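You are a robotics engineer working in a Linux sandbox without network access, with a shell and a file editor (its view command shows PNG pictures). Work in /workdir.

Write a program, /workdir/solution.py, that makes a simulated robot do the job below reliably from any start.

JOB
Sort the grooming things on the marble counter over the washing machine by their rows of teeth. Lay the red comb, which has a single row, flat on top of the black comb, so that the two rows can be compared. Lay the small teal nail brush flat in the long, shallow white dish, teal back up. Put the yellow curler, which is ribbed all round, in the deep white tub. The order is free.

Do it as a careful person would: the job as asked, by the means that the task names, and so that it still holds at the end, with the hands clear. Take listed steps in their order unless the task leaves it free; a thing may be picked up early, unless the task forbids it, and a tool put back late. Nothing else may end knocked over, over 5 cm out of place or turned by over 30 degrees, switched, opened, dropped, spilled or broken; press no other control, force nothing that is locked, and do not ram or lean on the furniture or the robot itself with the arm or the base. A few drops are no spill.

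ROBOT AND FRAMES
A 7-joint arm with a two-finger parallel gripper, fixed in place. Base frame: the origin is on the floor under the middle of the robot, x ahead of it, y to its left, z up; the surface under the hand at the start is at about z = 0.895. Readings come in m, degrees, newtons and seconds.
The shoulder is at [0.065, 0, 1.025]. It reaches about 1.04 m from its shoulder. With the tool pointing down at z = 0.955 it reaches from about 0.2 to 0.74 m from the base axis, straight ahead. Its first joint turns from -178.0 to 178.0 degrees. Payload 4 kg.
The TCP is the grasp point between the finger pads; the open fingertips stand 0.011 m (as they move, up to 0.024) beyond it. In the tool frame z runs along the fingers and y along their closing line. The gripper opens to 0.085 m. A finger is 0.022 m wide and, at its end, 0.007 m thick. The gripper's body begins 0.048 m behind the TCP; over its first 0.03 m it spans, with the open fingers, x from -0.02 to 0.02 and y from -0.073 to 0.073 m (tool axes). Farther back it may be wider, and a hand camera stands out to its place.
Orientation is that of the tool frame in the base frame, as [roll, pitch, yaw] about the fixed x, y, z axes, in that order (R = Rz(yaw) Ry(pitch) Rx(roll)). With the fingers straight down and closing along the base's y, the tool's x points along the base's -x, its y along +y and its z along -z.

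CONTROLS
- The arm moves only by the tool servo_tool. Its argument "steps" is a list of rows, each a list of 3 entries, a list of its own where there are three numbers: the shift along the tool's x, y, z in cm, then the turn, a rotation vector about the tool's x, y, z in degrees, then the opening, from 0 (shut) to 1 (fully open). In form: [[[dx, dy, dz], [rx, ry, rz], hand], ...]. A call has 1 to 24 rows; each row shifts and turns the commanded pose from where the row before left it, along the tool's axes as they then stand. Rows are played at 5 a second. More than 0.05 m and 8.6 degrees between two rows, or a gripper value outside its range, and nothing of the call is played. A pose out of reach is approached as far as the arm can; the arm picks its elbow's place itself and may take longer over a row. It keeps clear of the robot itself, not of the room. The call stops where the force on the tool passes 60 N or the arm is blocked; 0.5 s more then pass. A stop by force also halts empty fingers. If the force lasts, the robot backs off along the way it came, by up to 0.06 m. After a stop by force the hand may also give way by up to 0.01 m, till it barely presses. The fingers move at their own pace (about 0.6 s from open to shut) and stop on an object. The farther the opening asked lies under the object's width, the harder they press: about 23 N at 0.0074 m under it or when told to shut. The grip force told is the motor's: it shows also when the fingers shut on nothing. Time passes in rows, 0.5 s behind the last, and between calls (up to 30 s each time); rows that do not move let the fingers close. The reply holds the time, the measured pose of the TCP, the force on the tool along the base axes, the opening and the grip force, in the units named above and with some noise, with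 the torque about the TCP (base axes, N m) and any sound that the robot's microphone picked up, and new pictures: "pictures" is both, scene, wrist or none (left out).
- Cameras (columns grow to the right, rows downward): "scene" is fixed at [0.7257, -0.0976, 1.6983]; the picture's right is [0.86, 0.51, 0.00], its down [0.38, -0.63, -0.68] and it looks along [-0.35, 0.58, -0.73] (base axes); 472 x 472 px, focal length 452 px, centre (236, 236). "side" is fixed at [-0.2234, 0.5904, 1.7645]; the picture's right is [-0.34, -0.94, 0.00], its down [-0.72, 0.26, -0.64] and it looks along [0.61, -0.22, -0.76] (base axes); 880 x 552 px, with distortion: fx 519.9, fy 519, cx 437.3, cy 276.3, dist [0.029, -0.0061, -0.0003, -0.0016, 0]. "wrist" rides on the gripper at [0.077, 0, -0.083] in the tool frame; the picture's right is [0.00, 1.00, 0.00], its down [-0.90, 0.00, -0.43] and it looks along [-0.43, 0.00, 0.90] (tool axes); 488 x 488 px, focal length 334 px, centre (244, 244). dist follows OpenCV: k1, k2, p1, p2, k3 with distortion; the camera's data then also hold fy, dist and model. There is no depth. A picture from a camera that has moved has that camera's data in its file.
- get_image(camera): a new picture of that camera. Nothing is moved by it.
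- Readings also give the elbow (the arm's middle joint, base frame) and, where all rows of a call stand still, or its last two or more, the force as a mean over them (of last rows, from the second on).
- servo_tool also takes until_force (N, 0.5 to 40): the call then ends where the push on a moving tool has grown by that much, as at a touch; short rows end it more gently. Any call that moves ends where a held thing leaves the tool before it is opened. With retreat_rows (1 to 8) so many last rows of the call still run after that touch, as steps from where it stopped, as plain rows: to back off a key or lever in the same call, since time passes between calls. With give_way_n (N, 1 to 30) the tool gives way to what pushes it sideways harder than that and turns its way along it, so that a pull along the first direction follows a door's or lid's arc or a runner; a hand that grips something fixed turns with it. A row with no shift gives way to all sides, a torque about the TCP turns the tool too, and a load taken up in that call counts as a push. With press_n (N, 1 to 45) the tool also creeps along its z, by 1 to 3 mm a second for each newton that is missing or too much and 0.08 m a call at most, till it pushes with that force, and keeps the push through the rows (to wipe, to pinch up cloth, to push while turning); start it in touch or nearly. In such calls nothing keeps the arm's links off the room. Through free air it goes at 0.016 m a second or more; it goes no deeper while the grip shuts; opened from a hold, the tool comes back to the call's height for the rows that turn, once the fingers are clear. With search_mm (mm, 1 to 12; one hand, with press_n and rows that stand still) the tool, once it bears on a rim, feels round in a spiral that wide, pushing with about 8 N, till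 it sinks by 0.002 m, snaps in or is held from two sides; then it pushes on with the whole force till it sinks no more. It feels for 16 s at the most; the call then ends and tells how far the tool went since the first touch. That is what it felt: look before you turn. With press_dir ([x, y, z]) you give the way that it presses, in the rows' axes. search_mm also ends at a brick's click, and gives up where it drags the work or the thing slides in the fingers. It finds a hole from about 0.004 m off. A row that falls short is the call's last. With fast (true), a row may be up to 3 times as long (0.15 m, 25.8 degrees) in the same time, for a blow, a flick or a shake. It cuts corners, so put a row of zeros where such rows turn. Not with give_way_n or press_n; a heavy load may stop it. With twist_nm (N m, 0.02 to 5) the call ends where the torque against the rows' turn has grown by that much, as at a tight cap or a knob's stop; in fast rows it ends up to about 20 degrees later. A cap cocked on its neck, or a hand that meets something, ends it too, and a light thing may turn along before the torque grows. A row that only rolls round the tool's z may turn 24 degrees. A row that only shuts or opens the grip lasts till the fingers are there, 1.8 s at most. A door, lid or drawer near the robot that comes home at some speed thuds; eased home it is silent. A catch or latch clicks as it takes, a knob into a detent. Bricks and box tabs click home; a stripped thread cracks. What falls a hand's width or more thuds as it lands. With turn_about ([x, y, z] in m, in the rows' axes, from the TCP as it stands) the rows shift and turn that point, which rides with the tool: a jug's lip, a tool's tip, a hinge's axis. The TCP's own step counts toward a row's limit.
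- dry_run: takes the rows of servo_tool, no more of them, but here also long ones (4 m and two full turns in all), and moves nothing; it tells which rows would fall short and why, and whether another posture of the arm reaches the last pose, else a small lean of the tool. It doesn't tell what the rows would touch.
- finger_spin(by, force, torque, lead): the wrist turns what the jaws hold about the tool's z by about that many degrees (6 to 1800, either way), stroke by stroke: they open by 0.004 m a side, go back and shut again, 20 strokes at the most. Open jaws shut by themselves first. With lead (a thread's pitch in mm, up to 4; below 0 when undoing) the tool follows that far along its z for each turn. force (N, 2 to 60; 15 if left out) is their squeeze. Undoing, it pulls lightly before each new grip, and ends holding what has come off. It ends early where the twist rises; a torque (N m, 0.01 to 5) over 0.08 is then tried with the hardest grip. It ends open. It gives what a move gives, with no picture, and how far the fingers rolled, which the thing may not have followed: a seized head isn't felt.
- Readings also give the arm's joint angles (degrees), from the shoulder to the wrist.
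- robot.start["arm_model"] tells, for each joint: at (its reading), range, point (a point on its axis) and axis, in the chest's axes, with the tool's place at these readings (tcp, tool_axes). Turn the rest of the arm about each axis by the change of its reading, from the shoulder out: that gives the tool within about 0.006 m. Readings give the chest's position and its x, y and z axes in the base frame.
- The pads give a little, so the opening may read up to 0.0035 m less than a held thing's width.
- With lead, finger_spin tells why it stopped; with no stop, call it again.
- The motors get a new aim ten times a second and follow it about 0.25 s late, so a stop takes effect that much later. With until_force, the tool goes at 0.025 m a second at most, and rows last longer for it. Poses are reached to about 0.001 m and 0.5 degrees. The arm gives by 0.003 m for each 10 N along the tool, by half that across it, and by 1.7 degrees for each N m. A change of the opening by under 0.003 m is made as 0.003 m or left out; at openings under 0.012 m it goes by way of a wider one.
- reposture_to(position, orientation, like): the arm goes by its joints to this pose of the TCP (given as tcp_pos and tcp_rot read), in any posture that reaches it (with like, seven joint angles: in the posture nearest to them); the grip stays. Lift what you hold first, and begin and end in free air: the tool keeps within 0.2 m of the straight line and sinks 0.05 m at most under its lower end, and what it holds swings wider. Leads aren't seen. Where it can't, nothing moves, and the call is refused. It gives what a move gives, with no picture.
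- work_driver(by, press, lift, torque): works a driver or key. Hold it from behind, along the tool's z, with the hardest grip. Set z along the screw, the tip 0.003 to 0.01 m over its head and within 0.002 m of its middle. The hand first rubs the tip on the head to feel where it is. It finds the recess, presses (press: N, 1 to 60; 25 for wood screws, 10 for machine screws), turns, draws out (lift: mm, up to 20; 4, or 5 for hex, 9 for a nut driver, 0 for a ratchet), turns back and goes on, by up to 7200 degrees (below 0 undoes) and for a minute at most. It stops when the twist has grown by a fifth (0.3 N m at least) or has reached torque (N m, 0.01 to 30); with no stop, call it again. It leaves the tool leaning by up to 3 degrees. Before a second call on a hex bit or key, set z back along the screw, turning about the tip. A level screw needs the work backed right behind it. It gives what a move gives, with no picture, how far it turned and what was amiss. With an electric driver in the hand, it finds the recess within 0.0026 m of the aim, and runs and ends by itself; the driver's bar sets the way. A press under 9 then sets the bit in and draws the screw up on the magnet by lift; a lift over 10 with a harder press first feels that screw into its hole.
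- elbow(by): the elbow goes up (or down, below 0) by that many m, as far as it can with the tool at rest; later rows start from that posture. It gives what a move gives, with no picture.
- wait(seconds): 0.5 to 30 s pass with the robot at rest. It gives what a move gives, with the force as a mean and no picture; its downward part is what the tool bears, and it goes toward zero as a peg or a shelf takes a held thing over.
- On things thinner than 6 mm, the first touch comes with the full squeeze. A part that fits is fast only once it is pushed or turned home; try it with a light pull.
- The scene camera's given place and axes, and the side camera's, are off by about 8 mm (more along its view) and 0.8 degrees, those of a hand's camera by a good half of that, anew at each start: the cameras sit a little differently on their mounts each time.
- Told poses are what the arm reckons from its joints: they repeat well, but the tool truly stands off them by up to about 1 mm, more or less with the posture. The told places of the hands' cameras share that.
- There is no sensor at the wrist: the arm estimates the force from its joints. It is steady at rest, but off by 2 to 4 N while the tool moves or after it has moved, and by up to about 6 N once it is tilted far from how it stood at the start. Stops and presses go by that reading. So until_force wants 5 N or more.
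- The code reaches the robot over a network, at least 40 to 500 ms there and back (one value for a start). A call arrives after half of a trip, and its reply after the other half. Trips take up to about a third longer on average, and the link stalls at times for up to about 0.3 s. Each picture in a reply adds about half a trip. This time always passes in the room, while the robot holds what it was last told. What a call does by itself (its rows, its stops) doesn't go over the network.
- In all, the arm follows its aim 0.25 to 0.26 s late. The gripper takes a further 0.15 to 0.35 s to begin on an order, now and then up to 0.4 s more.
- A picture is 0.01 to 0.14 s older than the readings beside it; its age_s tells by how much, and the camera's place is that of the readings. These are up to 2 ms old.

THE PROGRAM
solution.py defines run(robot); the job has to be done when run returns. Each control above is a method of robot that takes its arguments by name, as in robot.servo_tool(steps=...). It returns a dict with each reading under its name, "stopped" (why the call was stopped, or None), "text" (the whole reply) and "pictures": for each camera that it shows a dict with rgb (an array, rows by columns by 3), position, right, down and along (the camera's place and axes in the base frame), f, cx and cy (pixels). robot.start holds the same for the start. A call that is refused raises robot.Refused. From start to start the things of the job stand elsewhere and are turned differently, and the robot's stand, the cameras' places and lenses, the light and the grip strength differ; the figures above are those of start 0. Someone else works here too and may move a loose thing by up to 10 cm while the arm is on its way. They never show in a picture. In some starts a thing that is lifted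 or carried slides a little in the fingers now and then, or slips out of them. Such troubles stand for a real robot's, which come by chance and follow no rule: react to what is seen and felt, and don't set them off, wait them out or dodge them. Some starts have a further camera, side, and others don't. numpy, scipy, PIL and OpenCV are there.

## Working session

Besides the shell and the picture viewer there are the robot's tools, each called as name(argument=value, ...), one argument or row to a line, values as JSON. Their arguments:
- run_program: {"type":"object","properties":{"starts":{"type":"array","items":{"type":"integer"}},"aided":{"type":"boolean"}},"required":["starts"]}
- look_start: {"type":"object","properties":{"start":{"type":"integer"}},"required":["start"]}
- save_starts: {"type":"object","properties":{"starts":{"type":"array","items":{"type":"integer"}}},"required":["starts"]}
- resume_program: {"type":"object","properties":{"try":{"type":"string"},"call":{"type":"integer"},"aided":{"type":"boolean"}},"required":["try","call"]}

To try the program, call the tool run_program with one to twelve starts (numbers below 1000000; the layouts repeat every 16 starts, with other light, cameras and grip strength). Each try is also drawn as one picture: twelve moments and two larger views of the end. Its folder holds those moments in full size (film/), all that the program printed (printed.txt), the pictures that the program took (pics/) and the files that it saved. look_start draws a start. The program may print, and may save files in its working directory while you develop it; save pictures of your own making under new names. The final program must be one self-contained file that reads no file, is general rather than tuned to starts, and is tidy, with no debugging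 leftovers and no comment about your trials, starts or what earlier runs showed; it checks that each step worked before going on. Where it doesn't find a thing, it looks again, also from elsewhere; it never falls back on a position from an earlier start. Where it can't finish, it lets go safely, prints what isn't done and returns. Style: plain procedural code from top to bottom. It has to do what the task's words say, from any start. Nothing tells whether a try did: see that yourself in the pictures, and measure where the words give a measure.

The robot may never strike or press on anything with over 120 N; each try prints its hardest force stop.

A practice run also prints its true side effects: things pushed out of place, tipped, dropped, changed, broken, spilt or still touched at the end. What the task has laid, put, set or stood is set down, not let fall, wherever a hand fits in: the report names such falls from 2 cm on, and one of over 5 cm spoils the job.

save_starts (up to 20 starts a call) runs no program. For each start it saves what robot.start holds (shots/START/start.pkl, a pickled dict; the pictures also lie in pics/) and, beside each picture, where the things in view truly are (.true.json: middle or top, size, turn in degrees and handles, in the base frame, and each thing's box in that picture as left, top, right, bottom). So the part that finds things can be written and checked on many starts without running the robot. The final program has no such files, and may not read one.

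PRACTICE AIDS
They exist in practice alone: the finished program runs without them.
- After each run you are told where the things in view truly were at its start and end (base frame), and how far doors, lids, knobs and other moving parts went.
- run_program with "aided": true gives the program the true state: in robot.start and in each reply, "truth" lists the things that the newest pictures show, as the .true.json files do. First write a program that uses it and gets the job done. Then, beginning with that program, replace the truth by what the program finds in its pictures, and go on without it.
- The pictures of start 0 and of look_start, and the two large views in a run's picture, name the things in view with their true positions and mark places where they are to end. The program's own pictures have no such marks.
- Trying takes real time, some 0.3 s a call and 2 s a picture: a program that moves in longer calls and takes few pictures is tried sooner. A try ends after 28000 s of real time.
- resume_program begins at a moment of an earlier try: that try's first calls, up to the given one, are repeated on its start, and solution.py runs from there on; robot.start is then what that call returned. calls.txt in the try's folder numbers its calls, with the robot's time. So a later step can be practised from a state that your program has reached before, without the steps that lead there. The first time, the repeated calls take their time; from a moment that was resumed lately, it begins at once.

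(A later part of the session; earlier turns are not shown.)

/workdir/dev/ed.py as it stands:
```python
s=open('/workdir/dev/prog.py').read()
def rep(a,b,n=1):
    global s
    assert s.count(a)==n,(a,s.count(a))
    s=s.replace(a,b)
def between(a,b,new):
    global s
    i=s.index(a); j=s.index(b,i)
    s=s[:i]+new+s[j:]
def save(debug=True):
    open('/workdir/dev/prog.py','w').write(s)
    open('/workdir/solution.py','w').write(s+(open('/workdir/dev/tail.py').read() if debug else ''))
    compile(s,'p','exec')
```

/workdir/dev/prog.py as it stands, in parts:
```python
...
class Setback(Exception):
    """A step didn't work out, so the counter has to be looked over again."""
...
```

```bash
cd /workdir; sed -n 330,760p dev/prog.py
```

```text
        simplex = x + size * np.vstack([np.zeros(len(x)), np.eye(len(x))])
        x = minimize(cost, x, (depths,), method="Nelder-Mead",
                     options={"initial_simplex": simplex, "xatol": size / 15, "fatol": 0.003}).x
    return x * steps


def lies_in(s, holder, points):
    """Which of the points are within the outline of the tub or the dish."""
    if holder not in s["things"]:
        return False
    half = np.array(SHAPES[holder][1:3]) / 2
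    return (abs(relative(s["things"][holder], points))[..., :2] < half).all(axis=-1)


def in_bounds(s, name, points):
    """At which of the points a thing can lie: look-alikes on the basket or the rack don't count."""
    limit = np.minimum(0.77, s["free"][np.rint(azimuth(points)).astype(int)] + 0.05)
    return ((reach(points) < limit) | lies_in(s, "tub", points) | lies_in(s, "dish", points)
            | (name in ("tub", "dish")))


def search(s, views, name, roll, height, middle, span):
    """The likeliest poses near middle: the thing's footprint has its colour there, and marble lies
    around it."""
    colour = SHAPES[name][0]
    points = corners(name) @ turned(0.0, 0.0, roll).T
    low, high = points.min(axis=0), points.max(axis=0)
    size = (high - low)[:2]
    cell = 0.0025
    steps = np.arange(-span, span, cell)
    grid = patch(middle[0] + steps, middle[1] + steps,
                 COUNTER + height + high[2] * (0.5 if roll else 0.9))
    values, clear = seen(views, colour, grid)
    if colour == "white":
        mean = np.where(clear > 0.5, values, 1.0).min(axis=0)  # glare moves from view to view
    else:
        mean = (values * clear).sum(axis=0) / (clear.sum(axis=0) + 1e-6)
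    known = (clear.max(axis=0) > 0.5).astype(np.float32)
    marble = (seen(views, "marble", grid)[0] * clear).max(axis=0)
    half = int((np.hypot(*size) / 2 + 0.015) / cell)
    kernel = patch(*[np.arange(-half, half + 1) * cell] * 2)
    yaws = range(0, 180, 5 if size.max() > 0.1 else 10) if np.ptp(size) > 0.01 else [0]
    scores = []
    for yaw in yaws:
        beyond = (abs(kernel @ turned(yaw))[..., :2] - size / 2).max(axis=-1)
        inside, band = [(m / m.sum()).astype(np.float32)
                        for m in (beyond < 0, (beyond > 0.003) & (beyond < 0.014))]
        cover, colour_in, band_cover, colour_out, marble_out = [
            cv2.filter2D(image * known, -1, weights, borderType=cv2.BORDER_CONSTANT)
            for image, weights in ((1, inside), (mean, inside), (1, band), (mean, band), (marble, band))]
        band_cover = np.maximum(band_cover, 0.4)
        contrast = colour_in / np.maximum(cover, 0.6) - colour_out / band_cover
        scores.append(contrast * (0.4 + 0.6 * marble_out / band_cover))
    best, turn = np.max(scores, axis=0) * in_bounds(s, name, grid), np.argmax(scores, axis=0)
    least = max(0.05, 0.6 * best.max())
    poses = []
    while len(poses) < 3 and best.max() > least:
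        index = np.unravel_index(best.argmax(), best.shape)
        yaw = yaws[turn[index]]
        spot = grid[index] - heading(yaw + 90) * (low[1] + high[1]) / 2
        poses.append({"at": np.append(spot[:2], COUNTER + height), "yaw": yaw, "roll": roll})
        best[np.linalg.norm(grid - grid[index], axis=-1) < size.max() / 2] = 0.0
    return poses


def likeness(views, name, thing):
    """How far the thing's inner details and surroundings fit its pose, from 0 to 1."""
    if name == "black comb":
        length = np.linspace(-0.08, 0.08, 30)
        sides = [placed(thing, patch(length, side * np.linspace(0.02, 0.035, 4))) for side in (1, -1)]
        return ramp(min(share(views, "marble", side, unseen=1.0) for side in sides), -0.2, 0.4)
    if name == "brush":
        line = patch(np.linspace(-0.022, 0.022, 12), np.linspace(-0.004, 0.004, 3))
        if thing["roll"] == 0:
            return share(views, "teal", placed(thing, line + 0.016 * UP))
        bristles = placed(thing, line + [0, 0.012 * np.sin(np.radians(thing["roll"])), -0.012])
        return (1 - share(views, "teal", bristles)) * (0.6 + 0.4 * share(views, "white", bristles))
    return 1.0


def between_ends(views, name, comb):
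    """The comb's middle, shifted along its length to where its colour gives way to marble.
    Where neither end is in sight, it stays as it is."""
    length = np.arange(-0.17, 0.1705, 0.001)
    strip = placed(comb, patch(length, np.linspace(-0.0125, 0.0125, 12), 0.002))
    (colour, clear), (marble, _) = seen(views, SHAPES[name][0], strip), seen(views, "marble", strip)
    shown = clear.mean(axis=1)
    present = (colour * clear).max(axis=1) - np.where(clear > 0.5, marble, 1.0).min(axis=1)
    evidence = (present * shown * (shown > 0.25)).sum(axis=0)
    score = np.convolve(evidence, np.ones(round(SHAPES[name][1] / 0.001)), "same") - 50 * abs(length)
    return placed(comb, np.array([length[score.argmax()], 0.0, 0.0]))


def refine(views, name, guess):
    """The pose near a guess that fits the views, with how well it fits."""
    roll = guess["roll"]
    start = np.append(guess["at"][:2], COUNTER + dict(STANCES[name])[roll])
    yaw, yaw_step = (0.0, 0.0) if "curler" in name and roll == 0 else (guess["yaw"], 5.0)
    x = fit_outline(views, name, lambda x: (start + [x[0], x[1], 0.0], turned(yaw + x[2], 0.0, roll)),
                    np.array([0.004, 0.004, yaw_step]), np.zeros(3))
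    thing = {"at": start + [x[0], x[1], 0.0], "yaw": yaw + x[2], "roll": roll, "views": views}
    if "comb" in name:
        abreast = placed(thing, relative(thing, start) * [1, 0, 0])
        thing["at"] = between_ends(views, name, dict(thing, at=abreast))
    match, sight = outline_match(views, name, thing["at"], turned(thing["yaw"], 0.0, roll))
    return dict(thing, match=match * likeness(views, name, thing), sight=sight)


def teeth_side(comb):
    """Over 0 where the comb's teeth lie on its +y side, from the ripple along either side.
    It is 0 where a side is hidden."""
    ripple = []
    for side in (1, -1):
        strip = patch(np.arange(-0.075, 0.075, 0.0004), side * np.linspace(0.007, 0.012, 8), 0.002)
        grey, clear = seen(comb["views"], "grey", placed(comb, strip))
        profiles = np.log(grey.mean(axis=1) + 10)
        fine = gaussian_filter1d(profiles, 1) - gaussian_filter1d(profiles, 4)
        whole = minimum_filter1d(clear.min(axis=1), 21)
        if whole.sum() < 80:
            return 0.0
        ripple.append((abs(fine) * whole).sum() / (whole.sum() + 50) + 1e-4)
    return np.log(ripple[0] / ripple[1])


def plausible(s, name, fit):
    """Whether a fit is good enough. Far from the thing's last place it must be better."""
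    far = np.linalg.norm(fit["at"] - s["things"].get(name, fit)["at"]) > 0.13
    return (fit["match"] > (0.5 if far else 0.28) and fit["sight"] > 0.24 * np.sqrt(len(fit["views"]))
            and in_bounds(s, name, fit["at"]))


def locate(s, views, name, middle, span):
    """The pose of a thing within span of middle, or None where the views don't show it.
    A comb's yaw is the one that has its teeth on its -y side."""
    last = s["things"].get(name)
    if name == "black comb":
        views = [without(view, "red") for view in views]
    guesses = [pose for stance in STANCES[name] for pose in search(s, views, name, *stance, middle, span)]
    fits = [refine(views, name, guess) for guess in guesses + ([last] if last else [])]
    fits = [fit for fit in fits if plausible(s, name, fit)]
    if not fits:
        return None

    def merit(fit):
        trust = 1.0
        if last and last["views"] and fit["roll"] == last["roll"]:
            trust = 1.3 if np.linalg.norm(fit["at"] - last["at"]) < 0.006 else 1.15
        return trust * fit["match"] * np.sqrt(min(fit["sight"], len(views) / 2))

    thing = max(fits, key=merit)
    if last and abs(wrap(thing["yaw"] - last["yaw"])) > 90:
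        thing = reversed_pose(thing)
    if "comb" in name and teeth_side(thing) > (0.7 if last else 0.0):
        thing = reversed_pose(thing)
    return thing


# ---------------------------------------------------------------- the arm's limits and the room

def stretch(tcp, yaw, tilt):
    """How far the wrist is from the shoulder."""
    return np.linalg.norm(tcp - HAND * tool_axes(yaw, tilt)[:, 2] - SHOULDER)


def posture(tcp, yaw, tilt):
    """The joint angles for a hand pose, with the elbow straight up."""
    axes = tool_axes(yaw, tilt)
    wrist = tcp - HAND * axes[:, 2]
    cosine = (stretch(tcp, yaw, tilt) ** 2 - UPPER_ARM ** 2 - FOREARM ** 2) / (2 * UPPER_ARM * FOREARM)
    bend = np.arccos(np.clip(cosine, -1.0, 1.0))
    lift = np.arctan2(reach(wrist), wrist[2] - SHOULDER[2]) - np.arctan2(
        FOREARM * np.sin(bend), UPPER_ARM + FOREARM * np.cos(bend))
    forearm = turned(azimuth(wrist), np.degrees(lift + bend))
    a, b, c = Rotation.from_matrix(forearm.T @ axes).as_euler("ZYZ", degrees=True)
    return np.array([azimuth(wrist), np.degrees(lift), 0.0, np.degrees(bend), -a, b, wrap(180 - c)])


def strain(tcp, yaw, tilt):
    """How awkward a hand pose is for the arm; about 1 where it nears a limit, a straight wrist or
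    the door."""
    swing, lift, _, bend, _, wrist, roll = posture(tcp, yaw, tilt)
    excess = [(stretch(tcp, yaw, tilt) - STRETCH) / 0.004, (28 - swing) / 15, (8 - lift) / 20,
              (bend - 130) / 4, (wrist - 105) / 4, (35 - wrist) / 15, (abs(roll) - 150) / 15,
              (abs(roll) - 168) / 4]
    return np.maximum(excess, 0.0).sum() + 0.4 * (roll / 180) ** 2


def clearance(s, tcp, yaw, tilt):
    """The gap between the hand and the tall things at the back of the counter."""
    centres = HAND_BALLS[:, :3] @ tool_axes(yaw, tilt).T + tcp
    gaps = s["walls"].query(centres[:, :2])[0] - HAND_BALLS[:, 3]
    return gaps[centres[:, 2] < WALL_TOP].min(initial=1.0)


def effort(s, tcp, yaw, tilt):
    """The cost of a hand pose, by which the program chooses between ways to do a step."""
    return strain(tcp, yaw, tilt) + (max(0.0, 0.04 - clearance(s, tcp, yaw, tilt)) / 0.023) ** 2


def map_walls(s, free):
    s["free"] = free
    s["walls"] = cKDTree([polar(angle, free[angle] + more, 0.0)[:2]
                          for angle in range(360) for more in np.arange(0.0, 0.4, 0.02)])


def within_reach(tcp, yaw, tilt):
    """The spot drawn in toward the robot as far as the arm's length asks."""
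    while stretch(tcp, yaw, tilt) > STRETCH + 0.005 and reach(tcp) > 0.3:
        tcp = tcp - 0.003 * heading(azimuth(tcp))
    return tcp


# ---------------------------------------------------------------- moving

def hand_pose(s):
    tcp, axes = tool_pose(s["reply"])
    return (tcp, np.degrees(np.arctan2(axes[0, 1], -axes[1, 1])),
            np.degrees(np.arctan2(axes[2, 0], -axes[2, 2])))


def holds(s):
    """Whether the thing that was gripped is still between the fingers."""
    return bool(s["held"]) and abs(s["reply"]["finger_gap"] - s["held"]["grip"]["width"]) < 0.006


def rows_for_elbow(s, rows):
    """How many of the rows can be run before the elbow might swing out to the door. An elbow that
    has drifted that way is first put upright."""
    swing = np.cumsum([np.linalg.norm(shift) / 200 + np.linalg.norm(turn) / 300 for shift, turn in rows])
    tcp, axes = tool_pose(s["reply"])
    drift = (s["reply"]["elbow"] - SHOULDER) @ heading(azimuth(tcp - HAND * axes[:, 2]) - 90)
    if drift > 0.05 and s["reply"]["elbow"][1] - min(swing[-1], 0.15) < DOOR_SIDE:
        s["reply"] = s["robot"].elbow(by=0.15)
    return max(2, np.searchsorted(swing, s["reply"]["elbow"][1] - DOOR_SIDE, side="right"))


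def play(s, rows, picture=False, **guard):
    """Run servo rows with the present opening. Tells whether a guard ended them at a touch."""
    while rows:
        count = 24 if guard else rows_for_elbow(s, rows[:24])
        steps = [[list(shift), list(turn), s["gap"] / OPEN] for shift, turn in rows[:count]]
        rows = rows[count:]
        s["reply"] = s["robot"].servo_tool(steps=steps, pictures="wrist" if picture and not rows else "none",
                                           **guard)
        stopped = s["reply"]["stopped"]
        if s["held"] and not holds(s):
            raise Setback(f"the {s['held']['name']} slipped out of the fingers")
        if stopped and guard and "as much as was asked" in stopped:
            return True
        if stopped:
            raise Setback(stopped)
    return False


def move(s, way, step, picture=False, **guard):
    """Go through hand poses on straight lines, by step a row. Tells whether it ended at a touch."""
    tcp, axes = tool_pose(s["reply"])
    rows = []
    for goal, yaw, tilt in way:
        turn = Rotation.from_matrix(axes.T @ tool_axes(yaw, tilt)).as_rotvec(degrees=True)
        count = int(np.ceil(max(np.linalg.norm(goal - tcp) / step, np.linalg.norm(turn) / 7.5, 0.1)))
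        for _ in range(count):
            rows.append((axes.T @ (goal - tcp) / count * 100, turn / count))
            axes = axes @ Rotation.from_rotvec(turn / count, degrees=True).as_matrix()
        tcp = goal
    touched = play(s, rows + [STILL], picture, **guard)
    if not touched and np.linalg.norm(hand_pose(s)[0] - tcp) > 0.008:
        raise Setback("the arm fell short of its aim")
    return touched


def set_gap(s, gap, picture=False):
    s["gap"] = gap
    play(s, [STILL] * 3, picture)


def rise(s, by):
    tcp, yaw, tilt = hand_pose(s)
    way = [tcp + min(by, 0.025) * UP] + [within_reach(tcp + by * UP, yaw, tilt)] * (by > 0.025)
    move(s, [(spot, yaw, tilt) for spot in way], 0.015)


def route(s, goal, yaw, tilt, height):
    """Hand poses to goal round the robot, no lower than height. The wrist unwinds on the way, and
    the hand is drawn in from the tall things while it swings."""
    tcp, yaw_now, tilt_now = hand_pose(s)
    wrist = s["reply"]["joint angles"][6]
    twist_now = wrist + wrap(yaw_now - azimuth(tcp) - wrist)
    twist = wrap(yaw - azimuth(goal))
    if abs(twist) > 170 and twist * twist_now < 0:
        twist -= 360 * np.sign(twist)
    start = np.array([azimuth(tcp), reach(tcp), max(tcp[2], height), twist_now, tilt_now])
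    end = np.array([azimuth(goal), reach(goal), max(goal[2], height), twist, tilt])
    count = int(max(abs(end[0] - start[0]) / 6, abs(end[3] - start[3]) / 22))
    stations = [start] + list(np.linspace(start, end, count + 2 if count else 0)) + [end]
    way = []
    for k, (angle, radius, z, twist, lean) in enumerate(stations):
        while (0 < k < len(stations) - 1 and radius > 0.36
               and clearance(s, polar(angle, radius, z), angle + twist, lean) < 0.025):
            radius -= 0.01
        way.append((within_reach(polar(angle, radius, z), angle + twist, lean), angle + twist, lean))
    return way + [(goal, yaw, tilt)]


def travel(s, goal, yaw, tilt, picture=False):
    """Take the empty hand to a pose, passing over everything that stands on the counter.
    Close to the tall things it feels its way for the last stretch."""
    way = route(s, within_reach(goal, yaw, tilt), yaw, tilt, COUNTER + 0.125)
    if clearance(s, *way[-1]) > 0.0:
        move(s, way, 0.035, picture)
        return
    move(s, way[:-2], 0.035)
    if move(s, way[-2:], 0.01, picture, until_force=12):
        raise Setback("something is in the hand's way")


def lower(s, goal, yaw, tilt, step=0.005, picture=False):
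    """Go down gently. A touch far above the goal is tried once more, as the force reading wanders.
    A held thing that touches early twice may have slid down in the fingers."""
    for leeway in (0.015, 0.03 if s["held"] else 0.015):
        touched = move(s, [(goal, yaw, tilt)], step, picture, until_force=6)
        if not touched or hand_pose(s)[0][2] - goal[2] < leeway:
            return touched
        rise(s, 0.004)
    raise Setback("something is in the way under the hand")


# ---------------------------------------------------------------- looking

def look(s):
    """The hand camera's view from where the hand stands."""
    if "wrist" not in (s["reply"].get("pictures") or {}):
        play(s, [STILL], picture=True)
    return make_view(s["reply"], s["mount"])


def known(s, name):
    if name not in s["things"]:
        raise Setback(f"the {name} isn't in sight")
    return s["things"][name]


def track(s, name):
    """Find a thing anew near its last place. Tells whether it was seen."""
    thing = locate(s, [look(s)], name, known(s, name)["at"], 0.18)
    if thing:
        s["things"][name] = thing
    return thing is not None


def shift_between(name, old, new):
    """How far the farthest-moved point of a thing is from where it was."""
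    return np.linalg.norm(placed(old, corners(name)) - placed(new, corners(name)), axis=1).max()


def survey(s, turn):
    """Look the counter over and find everything. Each turn looks from somewhere else."""
    home, yaw = polar(45, 0.40, 1.18), 145.0
    if turn:
        travel(s, home, yaw, 0.0)
    s["reply"] = s["robot"].reposture_to(position=home.tolist(), orientation=[180.0, 0.0, yaw],
                                         like=posture(home, yaw, 0.0).tolist())
    s["gap"] = OPEN
    pictures = []
    for angle, radius, z, twist, tilt in LOOKOUTS:
        angle += (0, -7, 4)[turn % 3]
        travel(s, polar(angle, radius, z), angle + twist + (0, 15, -15)[turn % 3], tilt, picture=True)
        pictures.append(s["reply"])
    if not s["mount"].any():
        calibration = calibrate([make_view(reply, s["mount"]) for reply in pictures])
        if calibration is None:
            raise Setback("the marble's pattern isn't clear enough to calibrate the camera")
        s["mount"] = calibration[0]
        map_walls(s, free_reach(calibration[1]))
    s["views"] = [make_view(reply, s["mount"]) for reply in pictures]
    for name in SHAPES:
        if name == "black comb" and red_hides_black(s):
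            continue
        thing = locate(s, s["views"], name, polar(50, 0.55, 0.0), 0.48)
        if thing:
            s["things"][name] = thing
        elif name in ("curler", "brush", "red comb"):
            s["things"].pop(name, None)


def framed(s, points, tcp, yaw, tilt):
    """The part of these points that the hand camera would show from a hand pose."""
    view = s["views"][0]
    origin, axes = view["hand"]
    pixels = project(view, (points - tcp) @ tool_axes(yaw, tilt) @ axes.T + origin)
    return sample(view["clear"], pixels).mean()


def inspect(s, name):
    """Look at a thing from close above it, with all of it in the picture."""
    thing = known(s, name)
    twist = wrap(hand_pose(s)[1] - azimuth(hand_pose(s)[0]))
    over = np.append(thing["at"][:2], 2 * thing["at"][2] - COUNTER + 0.11)
    outline = placed(thing, corners(name) * [1.25, 1.25, 1.0])

    def cost(pose):
        tcp, yaw, tilt = pose
        return (effort(s, *pose) + 3 * np.linalg.norm(tcp - over) + 4 * (1 - framed(s, outline, *pose))
                + abs(wrap(yaw - azimuth(over)) - twist) / 500 + tilt / 50)

    s["gap"] = OPEN
    poses = [(over - back * heading(azimuth(over)), azimuth(over) + turn, tilt)
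             for back in (0.0, 0.02, 0.04) for turn in range(-150, 151, 30) for tilt in (0, 10, 20)]
    travel(s, *min(poses, key=cost), picture=True)
    return track(s, name)


# ---------------------------------------------------------------- taking and setting down

def grip_pose(thing, grip):
    """The hand pose for a grip, which tells: the hand's turn against the thing, its tilt, where the
    fingertips go (ahead of the thing's middle, and over the counter), and the thing's width."""
    yaw = thing["yaw"] + grip["turn"]
    tips = np.append(thing["at"][:2], COUNTER + grip["height"]) + grip["ahead"] * heading(yaw)
    return tips - fingertip(grip["width"]) * tool_axes(yaw, grip["tilt"])[:, 2], yaw, grip["tilt"]


def close_in(s, name, choose_grip):
    """Bring the open fingers round a thing in stages. It is looked at in each, and followed if it
    has moved."""
    grip, stage = choose_grip(s), 0
    for _ in range(16):
        before = s["things"][name]
        tcp, yaw, tilt = grip_pose(before, grip)
        if stage == 0:
            s["gap"] = OPEN
```

```bash
cd /workdir; sed -n 760,1300p dev/prog.py
```

```text
            s["gap"] = OPEN
            travel(s, tcp + 0.1 * UP, yaw, max(tilt, 0.0), picture=True)
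            s["gap"] = grip["gap"]
        elif stage == 1:
            lower(s, within_reach(tcp + 0.05 * UP, yaw, tilt), yaw, max(tilt, 0.0), picture=True)
        else:
            move(s, [(within_reach(tcp + 0.05 * UP, yaw, tilt), yaw, tilt)], 0.01)
            lower(s, tcp + grip.get("feel", 0.0) * UP, yaw, tilt, picture=tilt >= 0)
            if tilt < 0:
                return grip
        in_sight = track(s, name)
        if stage == 0 and not in_sight or s["things"][name]["roll"] != before["roll"]:
            raise Setback(f"the {name} no longer lies as it did")
        if not in_sight or shift_between(name, before, s["things"][name]) > (0.015, 0.006, 0.01)[stage]:
            if stage == 2:
                rise(s, 0.05)
            grip, stage = choose_grip(s), 0
        elif stage < 2:
            stage += 1
        else:
            s["things"][name] = before
            return grip
    raise Setback(f"the {name} doesn't stay in place")


def fit_in_hand(s, start):
    """How the held thing looks, against start: shifted along the pads (x, z), pivoted between them
    and set off to one side."""
    held = s["held"]
    tcp, tool = tool_pose(s["reply"])

    def pose_of(change):
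        along, down, pivot, aside = start + change
        return tcp + tool @ (held["offset"] + [along, aside, down]), tool @ turned(0.0, pivot) @ held["axes"]

    return fit_outline([look(s)], held["name"], pose_of, np.array([0.006, 0.003, 5.0, 0.001]),
                       np.array([0.004, 0.008, 0.008, 0.01]))


def take(s, name, choose_grip):
    """Grip a thing and note how it sits in the hand."""
    grip = close_in(s, name, choose_grip)
    thing = s["things"][name]
    tcp, yaw, tilt = grip_pose(thing, grip)
    if grip.get("feel"):
        if lower(s, tcp - 0.009 * UP, yaw, tilt, step=0.001):
            tcp[2] = hand_pose(s)[0][2] + 0.002
        move(s, [(tcp, yaw, tilt)], 0.005)
    elif hand_pose(s)[0][2] > tcp[2] + 0.002:
        rise(s, 0.002)
    set_gap(s, 0.0, picture=True)
    tcp, tool = tool_pose(s["reply"])
    s["held"] = {"name": name, "grip": grip, "from": hand_pose(s), "pivot": 0.0,
                 "offset": (thing["at"] - tcp) @ tool * [1, 0, 1],
                 "axes": tool.T @ turned(thing["yaw"], 0.0, thing["roll"])}
    if not holds(s):
        raise Setback(f"the fingers didn't get hold of the {name}")
    s["held"]["first fit"] = fit_in_hand(s, np.zeros(4))
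    return grip


def mind_slide(s):
    """Allow for how the held thing has slid and pivoted since it was gripped."""
    held = s["held"]
    change = fit_in_hand(s, held["first fit"])
    along, down, pivot, _ = change
    if all(np.hypot(*x[:2]) > 0.005 or abs(x[2]) > 7  # less is the fit's own scatter
           for x in (change, change + held["first fit"])):
        held["offset"] = held["offset"] + [along, 0.0, down]
        held["axes"] = turned(0.0, pivot) @ held["axes"]
        held["pivot"] += pivot


def pose_holding(s, middle, yaw, tilt):
    """The hand pose that has the held thing's middle at that spot."""
    return middle - tool_axes(yaw, tilt) @ s["held"]["offset"], yaw, tilt


def carry(s, middle, yaw, tilt, picture=False):
    """Take the held thing's middle to a spot, just high enough to pass over what is on the way."""
    held = s["held"]
    goal = pose_holding(s, middle, yaw, tilt)
    stops = [hand_pose(s)[0]] + [pose[0] for pose in route(s, *goal, held["from"][0][2])]
    path = cKDTree(np.linspace(stops[:-1], stops[1:], 8).reshape(-1, 3)[:, :2])
    headroom = 0.024
    for name, thing in s["things"].items():
        outline = placed(thing, corners(name))
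        if (name != held["name"] and not lies_in(s, "tub", thing["at"])
                and path.query(outline[:, :2])[0].min() < SHAPES[held["name"]][1] / 2 + 0.035):
            headroom = max(headroom, outline[:, 2].max() - COUNTER + 0.012)
    move(s, route(s, *goal, held["from"][0][2] + headroom), 0.02, picture)


def release(s):
    """Open the fingers just clear of the thing and lift them off it."""
    gap = min(s["reply"]["finger_gap"] + 0.008, OPEN)
    s["held"] = None
    set_gap(s, gap)
    rise(s, 0.08)


def set_down(s, middle, yaw, tilt):
    """Lower the held thing till it rests with its middle at that spot, and let go."""
    held = s["held"]
    level = tilt - np.clip(held["pivot"], -12, 12)
    if stretch(*pose_holding(s, middle + 0.08 * UP, yaw, level)) < STRETCH + 0.005:
        tilt = level
    tcp = pose_holding(s, middle, yaw, tilt)[0]
    if not lower(s, tcp + 0.006 * UP, yaw, tilt):
        lower(s, tcp - 0.007 * UP, yaw, tilt, step=0.001)
    release(s)
    s["things"][held["name"]].update(at=middle, yaw=yaw - held["grip"]["turn"], views=[])


def let_go(s):
    """After a setback: put whatever is still held back where it was taken, and lift the hand."""
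    try:
        if holds(s):
            tcp, yaw, tilt = s["held"]["from"]
            headroom = 0.095 if lies_in(s, "tub", hand_pose(s)[0]) else 0.045
            move(s, route(s, tcp + 0.015 * UP, yaw, tilt, tcp[2] + headroom), 0.02)
            lower(s, tcp - 0.003 * UP, yaw, tilt, step=0.002)
    except (Setback, s["robot"].Refused) as trouble:
        print("Setback:", trouble)
    try:
        release(s)
    except (Setback, s["robot"].Refused) as trouble:
        print("Setback:", trouble)


# ---------------------------------------------------------------- righting a toppled thing

def bare_share(views, points):
    """The part of these points at which some view shows marble."""
    marble, clear = seen(views, "marble", points)
    return (marble * clear).max(axis=0).mean()


def clear_spot(s, name):
    """A bare part of the counter with room for the hand to swing over it."""
    def cost(spot):
        around = spot + patch(*[np.linspace(-0.05, 0.05, 15)] * 2)
        tall = [np.linalg.norm(thing["at"] - spot) for other, thing in s["things"].items()
                if other != name and thing["at"][2] > COUNTER + 0.01]
        swings = [effort(s, spot + 0.04 * UP, azimuth(spot) + side, tilt)
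                  for side in (90, -90) for tilt in (-35, 55)]
        crowding = 60 * (1 - bare_share(s["views"], around)) + 3 * ramp(np.array(tall), 0.2, 0.14).sum()
        return crowding + max(swings)

    return min((polar(angle, radius, COUNTER) for angle in range(25, 81, 4)
                for radius in np.arange(0.36, 0.55, 0.03)), key=cost)


def toppled_grip(s, name):
    """A grip from straight above across a lying curler or a brush that isn't on its bristles."""
    turn, width = (90, 0.036) if name == "curler" else (0, 0.034)
    grips = [{"turn": turn + flip, "tilt": 0.0, "ahead": 0.0, "height": 0.007, "width": width,
              "gap": 0.055} for flip in (0, 180)]
    return min(grips, key=lambda grip: effort(s, *grip_pose(s["things"][name], grip)))


def turning_grip(s, name):
    """A grip from which raising the hand's tilt rolls the thing toward upright."""
    thing = s["things"][name]
    if name == "curler":
        grip = {"ahead": 0.0105, "height": 0.0115, "width": 0.036, "gap": 0.06}
    elif thing["roll"] == 180:
        grip = {"ahead": -0.002, "height": 0.0095, "width": 0.080, "gap": OPEN}
    else:
        grip = {"ahead": 0.0035, "height": 0.013, "width": 0.080, "gap": OPEN}
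    turns = (90, -90) if thing["roll"] in (90, 180) else (-90 * np.sign(thing["roll"]),)
    return min((dict(grip, turn=turn, tilt=-35.0) for turn in turns),
               key=lambda grip: effort(s, *grip_pose(thing, grip)))


def set_upright(s, name):
    """Move a toppled thing to a clear spot and roll it upright there by quarter turns."""
    spot = clear_spot(s, name)
    middle = spot + (s["things"][name]["at"][2] - COUNTER) * UP
    take(s, name, lambda s: toppled_grip(s, name))
    yaws = (90, -90) if name == "curler" else (0,)
    yaw = min((azimuth(spot) + turn for turn in yaws), key=lambda yaw: effort(s, middle, yaw, 0.0))
    carry(s, middle + 0.02 * UP, yaw, 0.0)
    set_down(s, middle, yaw, 0.0)
    for _ in range(3):
        if not inspect(s, name):
            break
        thing = s["things"][name]
        if thing["roll"] == 0:
            return
        take(s, name, lambda s: turning_grip(s, name))
        _, yaw, tilt = hand_pose(s)
        tilt += min(90, abs(thing["roll"]) + 2)
        middle = np.append(s["things"][name]["at"][:2], COUNTER + STANCES[name][0][1] + 0.001)
        rise(s, 0.03)
        move(s, [pose_holding(s, middle + 0.02 * UP, yaw, tilt)], 0.01)
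        set_down(s, middle, yaw, tilt)
    raise Setback(f"the {name} didn't come upright")


# ---------------------------------------------------------------- the curler

def tub_plan(s):
    """Where the curler's middle goes, in the half of the tub that the purple one leaves free, and
    the yaw and tilt with which the hand gets over the rim."""
    tub = known(s, "tub")
    yaw = tub["yaw"] + 180 * (abs(wrap(tub["yaw"] - azimuth(tub["at"]))) > 90)
    taken = s["things"].get("purple curler", tub)["at"] - tub["at"]
    middle = tub["at"] + (0.016 if taken @ heading(yaw) < -0.01 else -0.016) * heading(yaw)
    middle[2] = COUNTER + FLOOR + 0.03
    over = middle + 0.125 * UP
    tilt = next((tilt for tilt in range(14, 44) if stretch(over, yaw, tilt) < STRETCH + 0.004), 44)
    return middle, yaw, tilt


def inspect_tub(s):
    middle, yaw, tilt = tub_plan(s)
    s["gap"] = 0.06
    travel(s, middle + 0.145 * UP, yaw, tilt + 3, picture=True)
    if not track(s, "tub"):
        raise Setback("the tub isn't where it was")
    for name in ("purple curler", "curler"):
        thing = locate(s, [look(s)], name, middle, 0.09)
        if thing:
            s["things"][name] = thing
        elif name in s["things"] and lies_in(s, "tub", s["things"][name]["at"]):
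            del s["things"][name]


def curler_grip(s):
    """A grip with at least the tilt that the tub asks for, and so shallow that the finger links stay
    over the tub's rim."""
    least = tub_plan(s)[2]
    grips = []
    for tilt in range(least, 45, 6):
        free_length = 0.040 * np.cos(np.radians(tilt)) - 0.0135 * np.sin(np.radians(tilt))
        height = 2 * STANCES["tub"][0][1] - FLOOR - free_length
        grips += [{"turn": turn, "tilt": tilt, "ahead": 0.005, "height": height, "width": 0.037, "gap": 0.06}
                  for turn in range(0, 360, 10)]
    return min(grips, key=lambda grip: effort(s, *grip_pose(s["things"]["curler"], grip)) + grip["tilt"] / 15)


def curler_done(s):
    return "curler" in s["things"] and lies_in(s, "tub", s["things"]["curler"]["at"])


def curler_job(s):
    inspect_tub(s)
    if curler_done(s):
        return False
    if known(s, "curler")["roll"]:
        set_upright(s, "curler")
    tilt = take(s, "curler", curler_grip)["tilt"]
    middle, yaw, _ = tub_plan(s)
    porch = middle - 0.13 * heading(azimuth(middle))
    carry(s, porch + 0.02 * UP, yaw, tilt, picture=True)
    mind_slide(s)
    move(s, [pose_holding(s, spot + 0.088 * UP, yaw, tilt) for spot in (porch, middle)], 0.02, picture=True)
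    if not track(s, "tub"):
        raise Setback("the tub isn't where it was")
    if "purple curler" in s["things"]:
        track(s, "purple curler")
    mind_slide(s)
    middle, yaw, _ = tub_plan(s)
    move(s, [pose_holding(s, middle + 0.085 * UP, yaw, tilt)], 0.02)
    set_down(s, middle, yaw, tilt)
    inspect_tub(s)
    if not curler_done(s):
        raise Setback("the curler isn't in the tub")
    return True


# ---------------------------------------------------------------- the brush

def dish_plan(s, tilt):
    """The spot for the brush's middle and the hand's yaw there, with their cost."""
    dish = known(s, "dish")
    plans = []
    for along in np.linspace(-0.024, 0.024, 7):
        middle = np.append(placed(dish, np.array([along, 0.0, 0.0]))[:2], COUNTER + FLOOR + 0.016)
        for yaw in (dish["yaw"], dish["yaw"] + 180):
            plans.append((effort(s, middle + 0.04 * UP, yaw, tilt) + 20 * abs(along), middle, yaw))
    return min(plans, key=lambda plan: plan[0])


def brush_grip(s):
    """A grip across the brush's back, tilted only where the arm needs that."""
    brush = s["things"]["brush"]
    grips = [{"turn": turn, "tilt": tilt, "ahead": 0.0, "height": 0.015, "width": 0.034, "gap": 0.055}
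             for turn in (0, 180) for tilt in (0.0, 10.0, 20.0, 30.0)]
    return min(grips, key=lambda grip: effort(s, *grip_pose(brush, grip)) + grip["tilt"] / 10
               + dish_plan(s, grip["tilt"])[0])


def brush_done(s):
    brush, dish = s["things"].get("brush"), s["things"].get("dish")
    if not brush or not dish or brush["roll"]:
        return False
    return bool((abs(relative(dish, placed(brush, corners("brush"))))[:, :2] < DISH_FLOOR / 2).all())


def brush_job(s):
    known(s, "dish")
    if not inspect(s, "brush"):
        raise Setback("the brush isn't where it was")
    if brush_done(s):
        return False
    if s["things"]["brush"]["roll"]:
        set_upright(s, "brush")
    tilt = take(s, "brush", brush_grip)["tilt"]
    for _ in range(3):
        before = s["things"]["dish"]
        _, middle, yaw = dish_plan(s, tilt)
        carry(s, middle + 0.02 * UP, yaw, tilt, picture=True)
        if not track(s, "dish"):
            break
        dish = s["things"]["dish"]
        if shift_between("dish", before, dish) < 0.012:
            mind_slide(s)
            middle = np.append(placed(dish, relative(before, middle))[:2], middle[2])
            set_down(s, middle, yaw + dish["yaw"] - before["yaw"], tilt)
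            if inspect(s, "brush") and brush_done(s):
                return True
            raise Setback("the brush doesn't lie flat in the dish")
    raise Setback("the dish isn't where it was")


# ---------------------------------------------------------------- the combs

def red_hides_black(s):
    red, black = s["things"].get("red comb"), s["things"].get("black comb")
    return bool(red and black) and np.linalg.norm(red["at"] - black["at"]) < 0.04


def covers_black(s, points, margin):
    """Whether any of the points is over the black comb's outline, widened by margin."""
    size = np.array(SHAPES["black comb"][1:3]) / 2 + margin
    return bool((abs(relative(s["things"]["black comb"], points))[..., :2] < size).all(axis=-1).any())


def finger_spots(comb, grip):
    """Where the fingertips come down on either side of a comb."""
    along = grip["ahead"] * np.cos(np.radians(grip["turn"]))
    return placed(comb, patch(along + np.linspace(-0.014, 0.014, 10),
                              np.outer((-1, 1), np.linspace(0.019, 0.032, 5)).ravel()))


def comb_grips(s):
    """The grips on the red comb that leave the black one alone."""
    red = s["things"]["red comb"]
    grips = [{"turn": turn, "tilt": 0.0, "ahead": ahead, "height": 0.0005, "width": 0.030, "gap": 0.044,
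              "feel": 0.005} for turn in (0, 180) for ahead in np.linspace(-0.04, 0.04, 9)]
    if covers_black(s, red["at"], -0.003):
        return [dict(grip, height=GRAZE, feel=0.0) for grip in grips if abs(grip["ahead"]) < 0.025]
    return [grip for grip in grips if not covers_black(s, finger_spots(red, grip), 0.0)]


def comb_grip(s):
    """The end that the camera faces and the place along the comb that suit both taking and laying."""
    def cost(grip):
        total = 15 * abs(grip["ahead"])
        for comb in (s["things"]["red comb"], s["things"]["black comb"]):
            bare = bare_share(s["views"] + comb["views"], finger_spots(comb, grip))
            total += effort(s, *grip_pose(comb, grip)) + 8 * (1 - bare)
        return total

    if not comb_grips(s):
        raise Setback("there is no room for the fingers beside the red comb")
    return min(comb_grips(s), key=cost)


def push_up(s, yaw):
    """Close the fingers round both combs by steps, with their tips on the counter. One backs the black
    comb while the other pushes the red one up onto it."""
    black = s["things"]["black comb"]
    along, across, _ = relative(black, s["things"]["red comb"]["at"])
    gaps = np.linspace(min(abs(across) + 0.041, OPEN), 0.033, 3 + int(abs(across) / 0.005))
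    spots = [placed(black, np.array([along, np.sign(across) * (gap / 2 - 0.018), fingertip(gap) - 0.002]))
             for gap in gaps]
    s["gap"] = gaps[0]
    move(s, [(spots[0] + 0.02 * UP, yaw, 0.0)], 0.005)
    lower(s, spots[0] - 0.005 * UP, yaw, 0.0, step=0.001)
    if abs(hand_pose(s)[0][2] - spots[0][2]) > 0.0025:
        raise Setback("the fingertips didn't come down on the counter beside the combs")
    for gap, shift in zip(gaps[1:], np.diff(spots, axis=0)):
        set_gap(s, gap)
        play(s, [(shift @ tool_axes(yaw, 0.0) * 100, np.zeros(3))])
    set_gap(s, 0.04)


def make_room(s):
    """Shift a red comb that lies too close to the black one for the fingers. A touch on its middle tells
    whether it leans on the black one, and is pushed on up, or lies flat, and can be drawn away."""
    red, black = s["things"]["red comb"], s["things"]["black comb"]
    middle = np.append(red["at"][:2], COUNTER + fingertip(0.0))
    yaw = min((black["yaw"], black["yaw"] + 180), key=lambda yaw: effort(s, middle, yaw, 0.0))
    s["gap"] = 0.0
    travel(s, middle + 0.016 * UP, yaw, 0.0)
    lower(s, middle - 0.004 * UP, yaw, 0.0, step=0.001)
    if hand_pose(s)[0][2] > middle[2] + LEANING:
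        rise(s, 0.02)
        push_up(s, yaw)
    else:
        away = heading(black["yaw"] + np.copysign(90, relative(black, red["at"])[1]))
        move(s, [(hand_pose(s)[0] + 0.025 * away, yaw, 0.0)], 0.003, press_n=7)
    rise(s, 0.03)
    if not inspect(s, "red comb"):
        raise Setback("the red comb isn't where it was")


def comb_done(s):
    """The red comb covers the black one's place, teeth the same way, and no black shows round it."""
    red, black = s["things"].get("red comb"), s["things"].get("black comb")
    if not red or not black or not red["views"]:
        return False
    along, across, _ = abs(relative(black, red["at"]))
    if along > 0.008 or across > 0.004 or abs(wrap(red["yaw"] - black["yaw"])) > 3:
        return False
    length, width = np.linspace(-0.08, 0.08, 30), np.linspace(-0.01, 0.01, 6)
    margins = [grid for side in (1, -1) for grid in (patch(length, side * np.linspace(0.021, 0.025, 3)),
                                                     patch(side * np.linspace(0.095, 0.1, 3), width))]
    return max(share(red["views"], "black", placed(red, grid), unseen=1.0) for grid in margins) < 0.5


def comb_job(s):
    known(s, "red comb")
    hidden = red_hides_black(s)
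    if not hidden and not inspect(s, "black comb"):
        raise Setback("the black comb isn't where it was")
    if not inspect(s, "red comb"):
        raise Setback("the red comb isn't where it was")
    if comb_done(s):
        return False
    if hidden and not covers_black(s, s["things"]["red comb"]["at"], -0.007):
        track(s, "black comb")  # enough of it shows to tell whether it was bumped
    if not comb_grips(s):
        make_room(s)
    grip = take(s, "red comb", comb_grip)
    black = s["things"]["black comb"]
    yaw = black["yaw"] + grip["turn"]
    beside = min((black["at"] + side * heading(yaw + 90) + 0.028 * UP for side in (0.05, -0.05)),
                 key=lambda spot: effort(s, *pose_holding(s, spot, yaw, 0.0)) + reach(spot))
    carry(s, beside, yaw, 0.0, picture=True)
    if not track(s, "black comb") or shift_between("black comb", black, s["things"]["black comb"]) > 0.008:
        raise Setback("the black comb isn't where it was")
    if not hidden:
        s["things"]["black comb"] = black  # that look was the clearer one
    mind_slide(s)
    black = s["things"]["black comb"]
    middle, yaw = black["at"] + 0.004 * UP, black["yaw"] + grip["turn"]
    carry(s, middle + 0.02 * UP, yaw, 0.0)
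    set_down(s, middle, yaw, 0.0)
    if not inspect(s, "red comb") or not comb_done(s):
        raise Setback("the red comb doesn't lie squarely on the black one")
    return True


# ---------------------------------------------------------------- the whole job

def run(robot):
    jobs = {"the curler in the tub": (curler_job, curler_done),
            "the brush in the dish": (brush_job, brush_done),
            "the red comb on the black one": (comb_job, comb_done)}
    s = {"robot": robot, "reply": robot.start, "gap": OPEN, "held": None, "things": {},
         "mount": np.zeros(6)}
    map_walls(s, np.full(360, 0.55))
    setbacks = dict.fromkeys(jobs, 0)
    for turn in range(ROUNDS):
        aim = None
        try:
            survey(s, turn)
            handled = False
            for aim, (job, done) in jobs.items():
                if not done(s) and setbacks[aim] < TRIES:
                    handled |= job(s)
            if not handled:
                break
        except (Setback, robot.Refused) as trouble:
            print("Setback:", trouble)
            if aim:
                setbacks[aim] += 1
            let_go(s)
    missing = [aim for aim, (_, done) in jobs.items() if not done(s)]
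    print("Not done: " + ", ".join(missing) if missing else "All three things are in their places.")
```

```bash
cd /workdir; cat dev/t_room.py; cat dev/tail.py; grep -n "left the tool" -r runs/028_start6/printed.txt runs/028_start6/trace.txt | head; ls runs | tail -20
```

```text
def _truth(s):
    T = s['reply'].get('truth', [])
    T = T.get('things', []) if isinstance(T, dict) else T
    return [t['centre'] + [t['yaw']] for t in T if t['name'] == 'comb']
_B = {}
def _rel(s):
    T = _truth(s)
    if len(T) < 2: return T
    b = _B.setdefault('b', min(T, key=lambda t: np.linalg.norm(np.array(t[:2]) - s['things']['black comb']['at'][:2])))
    k = int(np.argmin([np.linalg.norm(np.subtract(t[:3], b[:3]) * [1, 1, 20]) for t in T]))
    b, r = T[k], T[1 - k]; d = np.subtract(b[:2], _B['b'][:2]); dy = wrap(b[3] - _B['b'][3]); _B['b'] = b
    q = (np.array(r[:3]) - b[:3]) @ turned(b[3]) * 1000
    return f"[red {q[0]:.0f},{q[1]:.0f},z{q[2]:.0f},{wrap(r[3] - b[3]):.0f}deg black moved {1000 * np.linalg.norm(d):.0f},{dy:.0f}deg]"
def _retry(s, f, tag):
    for k in range(5):
        try:
            if k: survey(s, k)
            return f()
        except Setback as e:
            print('  ', tag, 'Setback', e); let_go(s)
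_room0 = make_room
def make_room(s):
    a = _rel(s); _room0(s); print('    room', a, '->', _rel(s))
def run(robot):
    s = {"robot": robot, "reply": robot.start, "gap": OPEN, "held": None, "things": {}, "mount": np.zeros(6)}
    map_walls(s, np.full(360, 0.55))
    survey(s, 0)
    _retry(s, lambda: curler_job(s), 'curler')
    _retry(s, lambda: brush_job(s), 'brush')
    inspect(s, 'black comb'); inspect(s, 'red comb')
    for along, off, dy in CASES:
        def misplace():
            inspect(s, "red comb")
            if not comb_grips(s): make_room(s)
            grip = take(s, "red comb", comb_grip)
            black = s["things"]["black comb"]
            yaw = black["yaw"] + grip["turn"] + dy
            middle = placed(black, np.array([along, off, 0.008]))
            carry(s, middle + 0.02 * UP, yaw, 0.0)
            move(s, [pose_holding(s, middle, yaw, 0.0)], 0.005)
            release(s)
            s["things"]["red comb"].update(at=middle, yaw=yaw - grip["turn"], views=[])
            inspect(s, "red comb")
        if 'red comb' not in s['things']: return
        _retry(s, misplace, 'misplace')
        print((along, off, dy), _rel(s))
        _retry(s, lambda: comb_job(s), 'job')
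        print('    end', _rel(s), comb_done(s))
CASES = [(0.0, 0.02, 17), (0.01, -0.013, 9), (0, -0.022, 0), (0.02, 0.027, -3), (0, 0.036, 10), (-0.02, -0.033, 0), (0, -0.03, -14), (0.01, 0.018, 2), (0.03, -0.026, 3)]


# ---- practice instrumentation (not part of the final program)
import pickle as _pk, time as _tm, traceback as _tb, builtins as _bi
_LOG = open('trace.txt', 'w'); _REPLIES = []
def _log(*a): _LOG.write(' '.join(map(str, a)) + '\n'); _LOG.flush()
def print(*a): _log('PRINT', *a); _bi.print(*a)
def _where():
    return '>'.join(f.name for f in _tb.extract_stack()[:-2] if f.filename == __file_name and f.name not in ('run', '_run', 'w', 'move', '<module>', 'play', '_play'))
__file_name = _log.__code__.co_filename
_play0 = play
def play(s, rows, picture=False, **guard):
    try:
        return _play0(s, rows, picture, **guard)
    finally:
        r = s['reply']; tcp, yaw, tilt = hand_pose(s)
        pic = 'wrist' in (r.get('pictures') or {})
        if pic: r['tag'] = _where(); _REPLIES.append(r)
        _log(f"t{r['t']:.0f} {_where()} n{len(rows)} {np.round(tcp, 4)} rel{wrap(yaw - azimuth(tcp)):.0f} tilt{tilt:.0f} gap{r['finger_gap']:.4f} J{np.round(r['joint angles']).astype(int)} F{r['force']}", f'PIC{len(_REPLIES) - 1}' * pic, (r['stopped'] or '')[:60])
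_locate0 = locate
def locate(s, views, name, middle, span):
    t = _tm.process_time(); th = _locate0(s, views, name, middle, span)
    _log('    ->', name, None if th is None else f"{np.round(th['at'][:2], 4)} yaw{wrap(th['yaw']):.1f} roll{th['roll']} m{th['match']:.2f} s{th['sight']:.2f}", f'{_tm.process_time() - t:.1f}s')
    return th
_fit0 = fit_in_hand
def fit_in_hand(s, start):
    x = _fit0(s, start); _log('    -> in hand', np.round(x[:3] * [1000, 1000, 1], 1)); return x
_rfe0 = rows_for_elbow
def rows_for_elbow(s, rows):
    r0 = s['reply']; n = _rfe0(s, rows); r = s['reply']
    if r is not r0: _log('    elbow', r0['elbow'], '->', r['elbow'], f"dt{r['t'] - r0['t']:.1f} dtcp{np.linalg.norm(np.subtract(r['tcp_pos'], r0['tcp_pos'])):.4f} J[{' '.join(str(round(j)) for j in r0['joint angles'])}]", r['stopped'] or '')
    return n
_run0 = run
_S = {}
_map0 = map_walls
def map_walls(s, free):
    _S['s'] = s; _map0(s, free); _log('mount', np.round(s['mount'] * 1000, 1), 'free', np.round(free[10:100:5], 2))
def run(robot):
    try:
        _run0(robot)
    finally:
        s = _S['s']
        _pk.dump((_REPLIES, s['mount'], s['free']), open('log2.pkl', 'wb'))
runs/028_start6/printed.txt:8:   job Setback stopped in row 3: the held thing left the tool; the commanded pose is now the measured one
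runs/028_start6/printed.txt:15:   job Setback stopped in row 1: the held thing left the tool; the commanded pose is now the measured one
runs/028_start6/printed.txt:16:   job Setback stopped in row 1: the held thing left the tool; the commanded pose is now the measured one
runs/028_start6/printed.txt:29:   job Setback stopped in row 2: the held thing left the tool; the commanded pose is now the measured one
runs/028_start6/trace.txt:225:t409 _retry><lambda>>comb_job>make_room>make_room>push_up>set_gap n3 [0.5461 0.2932 0.9143] rel79 tilt0 gap0.0597 J[33 41  4 71 -3 68 82] F[-0.3, -1.6, -0.5]  stopped in row 3: the held thing left the tool; the commande
runs/028_start6/trace.txt:226:PRINT    job Setback stopped in row 3: the held thing left the tool; the commanded pose is now the measured one
runs/028_start6/trace.txt:379:t691 _retry><lambda>>comb_job>make_room>make_room>push_up>set_gap n3 [0.5753 0.305  0.9123] rel80 tilt0 gap0.0653 J[28 46 -5 62  4 72 77] F[-1.5, -1.6, 6.3]  stopped in row 1: the held thing left the tool; the commande
runs/028_start6/trace.txt:380:PRINT    job Setback stopped in row 1: the held thing left the tool; the commanded pose is now the measured one
runs/028_start6/trace.txt:406:t767 _retry><lambda>>comb_job>make_room>make_room>push_up>set_gap n3 [0.5745 0.3051 0.9133] rel81 tilt0 gap0.0609 J[29 46 -4 62  3 72 79] F[-0.8, -0.5, 1.5]  stopped in row 1: the held thing left the tool; the commande
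runs/028_start6/trace.txt:407:PRINT    job Setback stopped in row 1: the held thing left the tool; the commanded pose is now the measured one
023_start13
023_start21
023_start3
023_start8
024_start16
024_start22
024_start3
024_start8
025_start22
025_start67
025_start92
026_start16
026_start21
026_start6
027_start16
027_start21
027_start6
028_start12
028_start21
028_start6
```

```bash
cd /workdir/dev; python - <<'E'
from ed import *
rep('''        if stopped:
            raise Setback(stopped)
    return False
''','''        if stopped and (s["held"] or "left the tool" not in stopped):  # a pushed thing is meant to give
            raise Setback(stopped)
    return False
''')
save()
E
cd ..; cat dev/prog.py dev/t_room.py dev/tail.py > solution.py; python -m pyflakes dev/prog.py 2>&1 | head; awk 'length>112' dev/prog.py
```

```text
python3.13: No module named pyflakes
```

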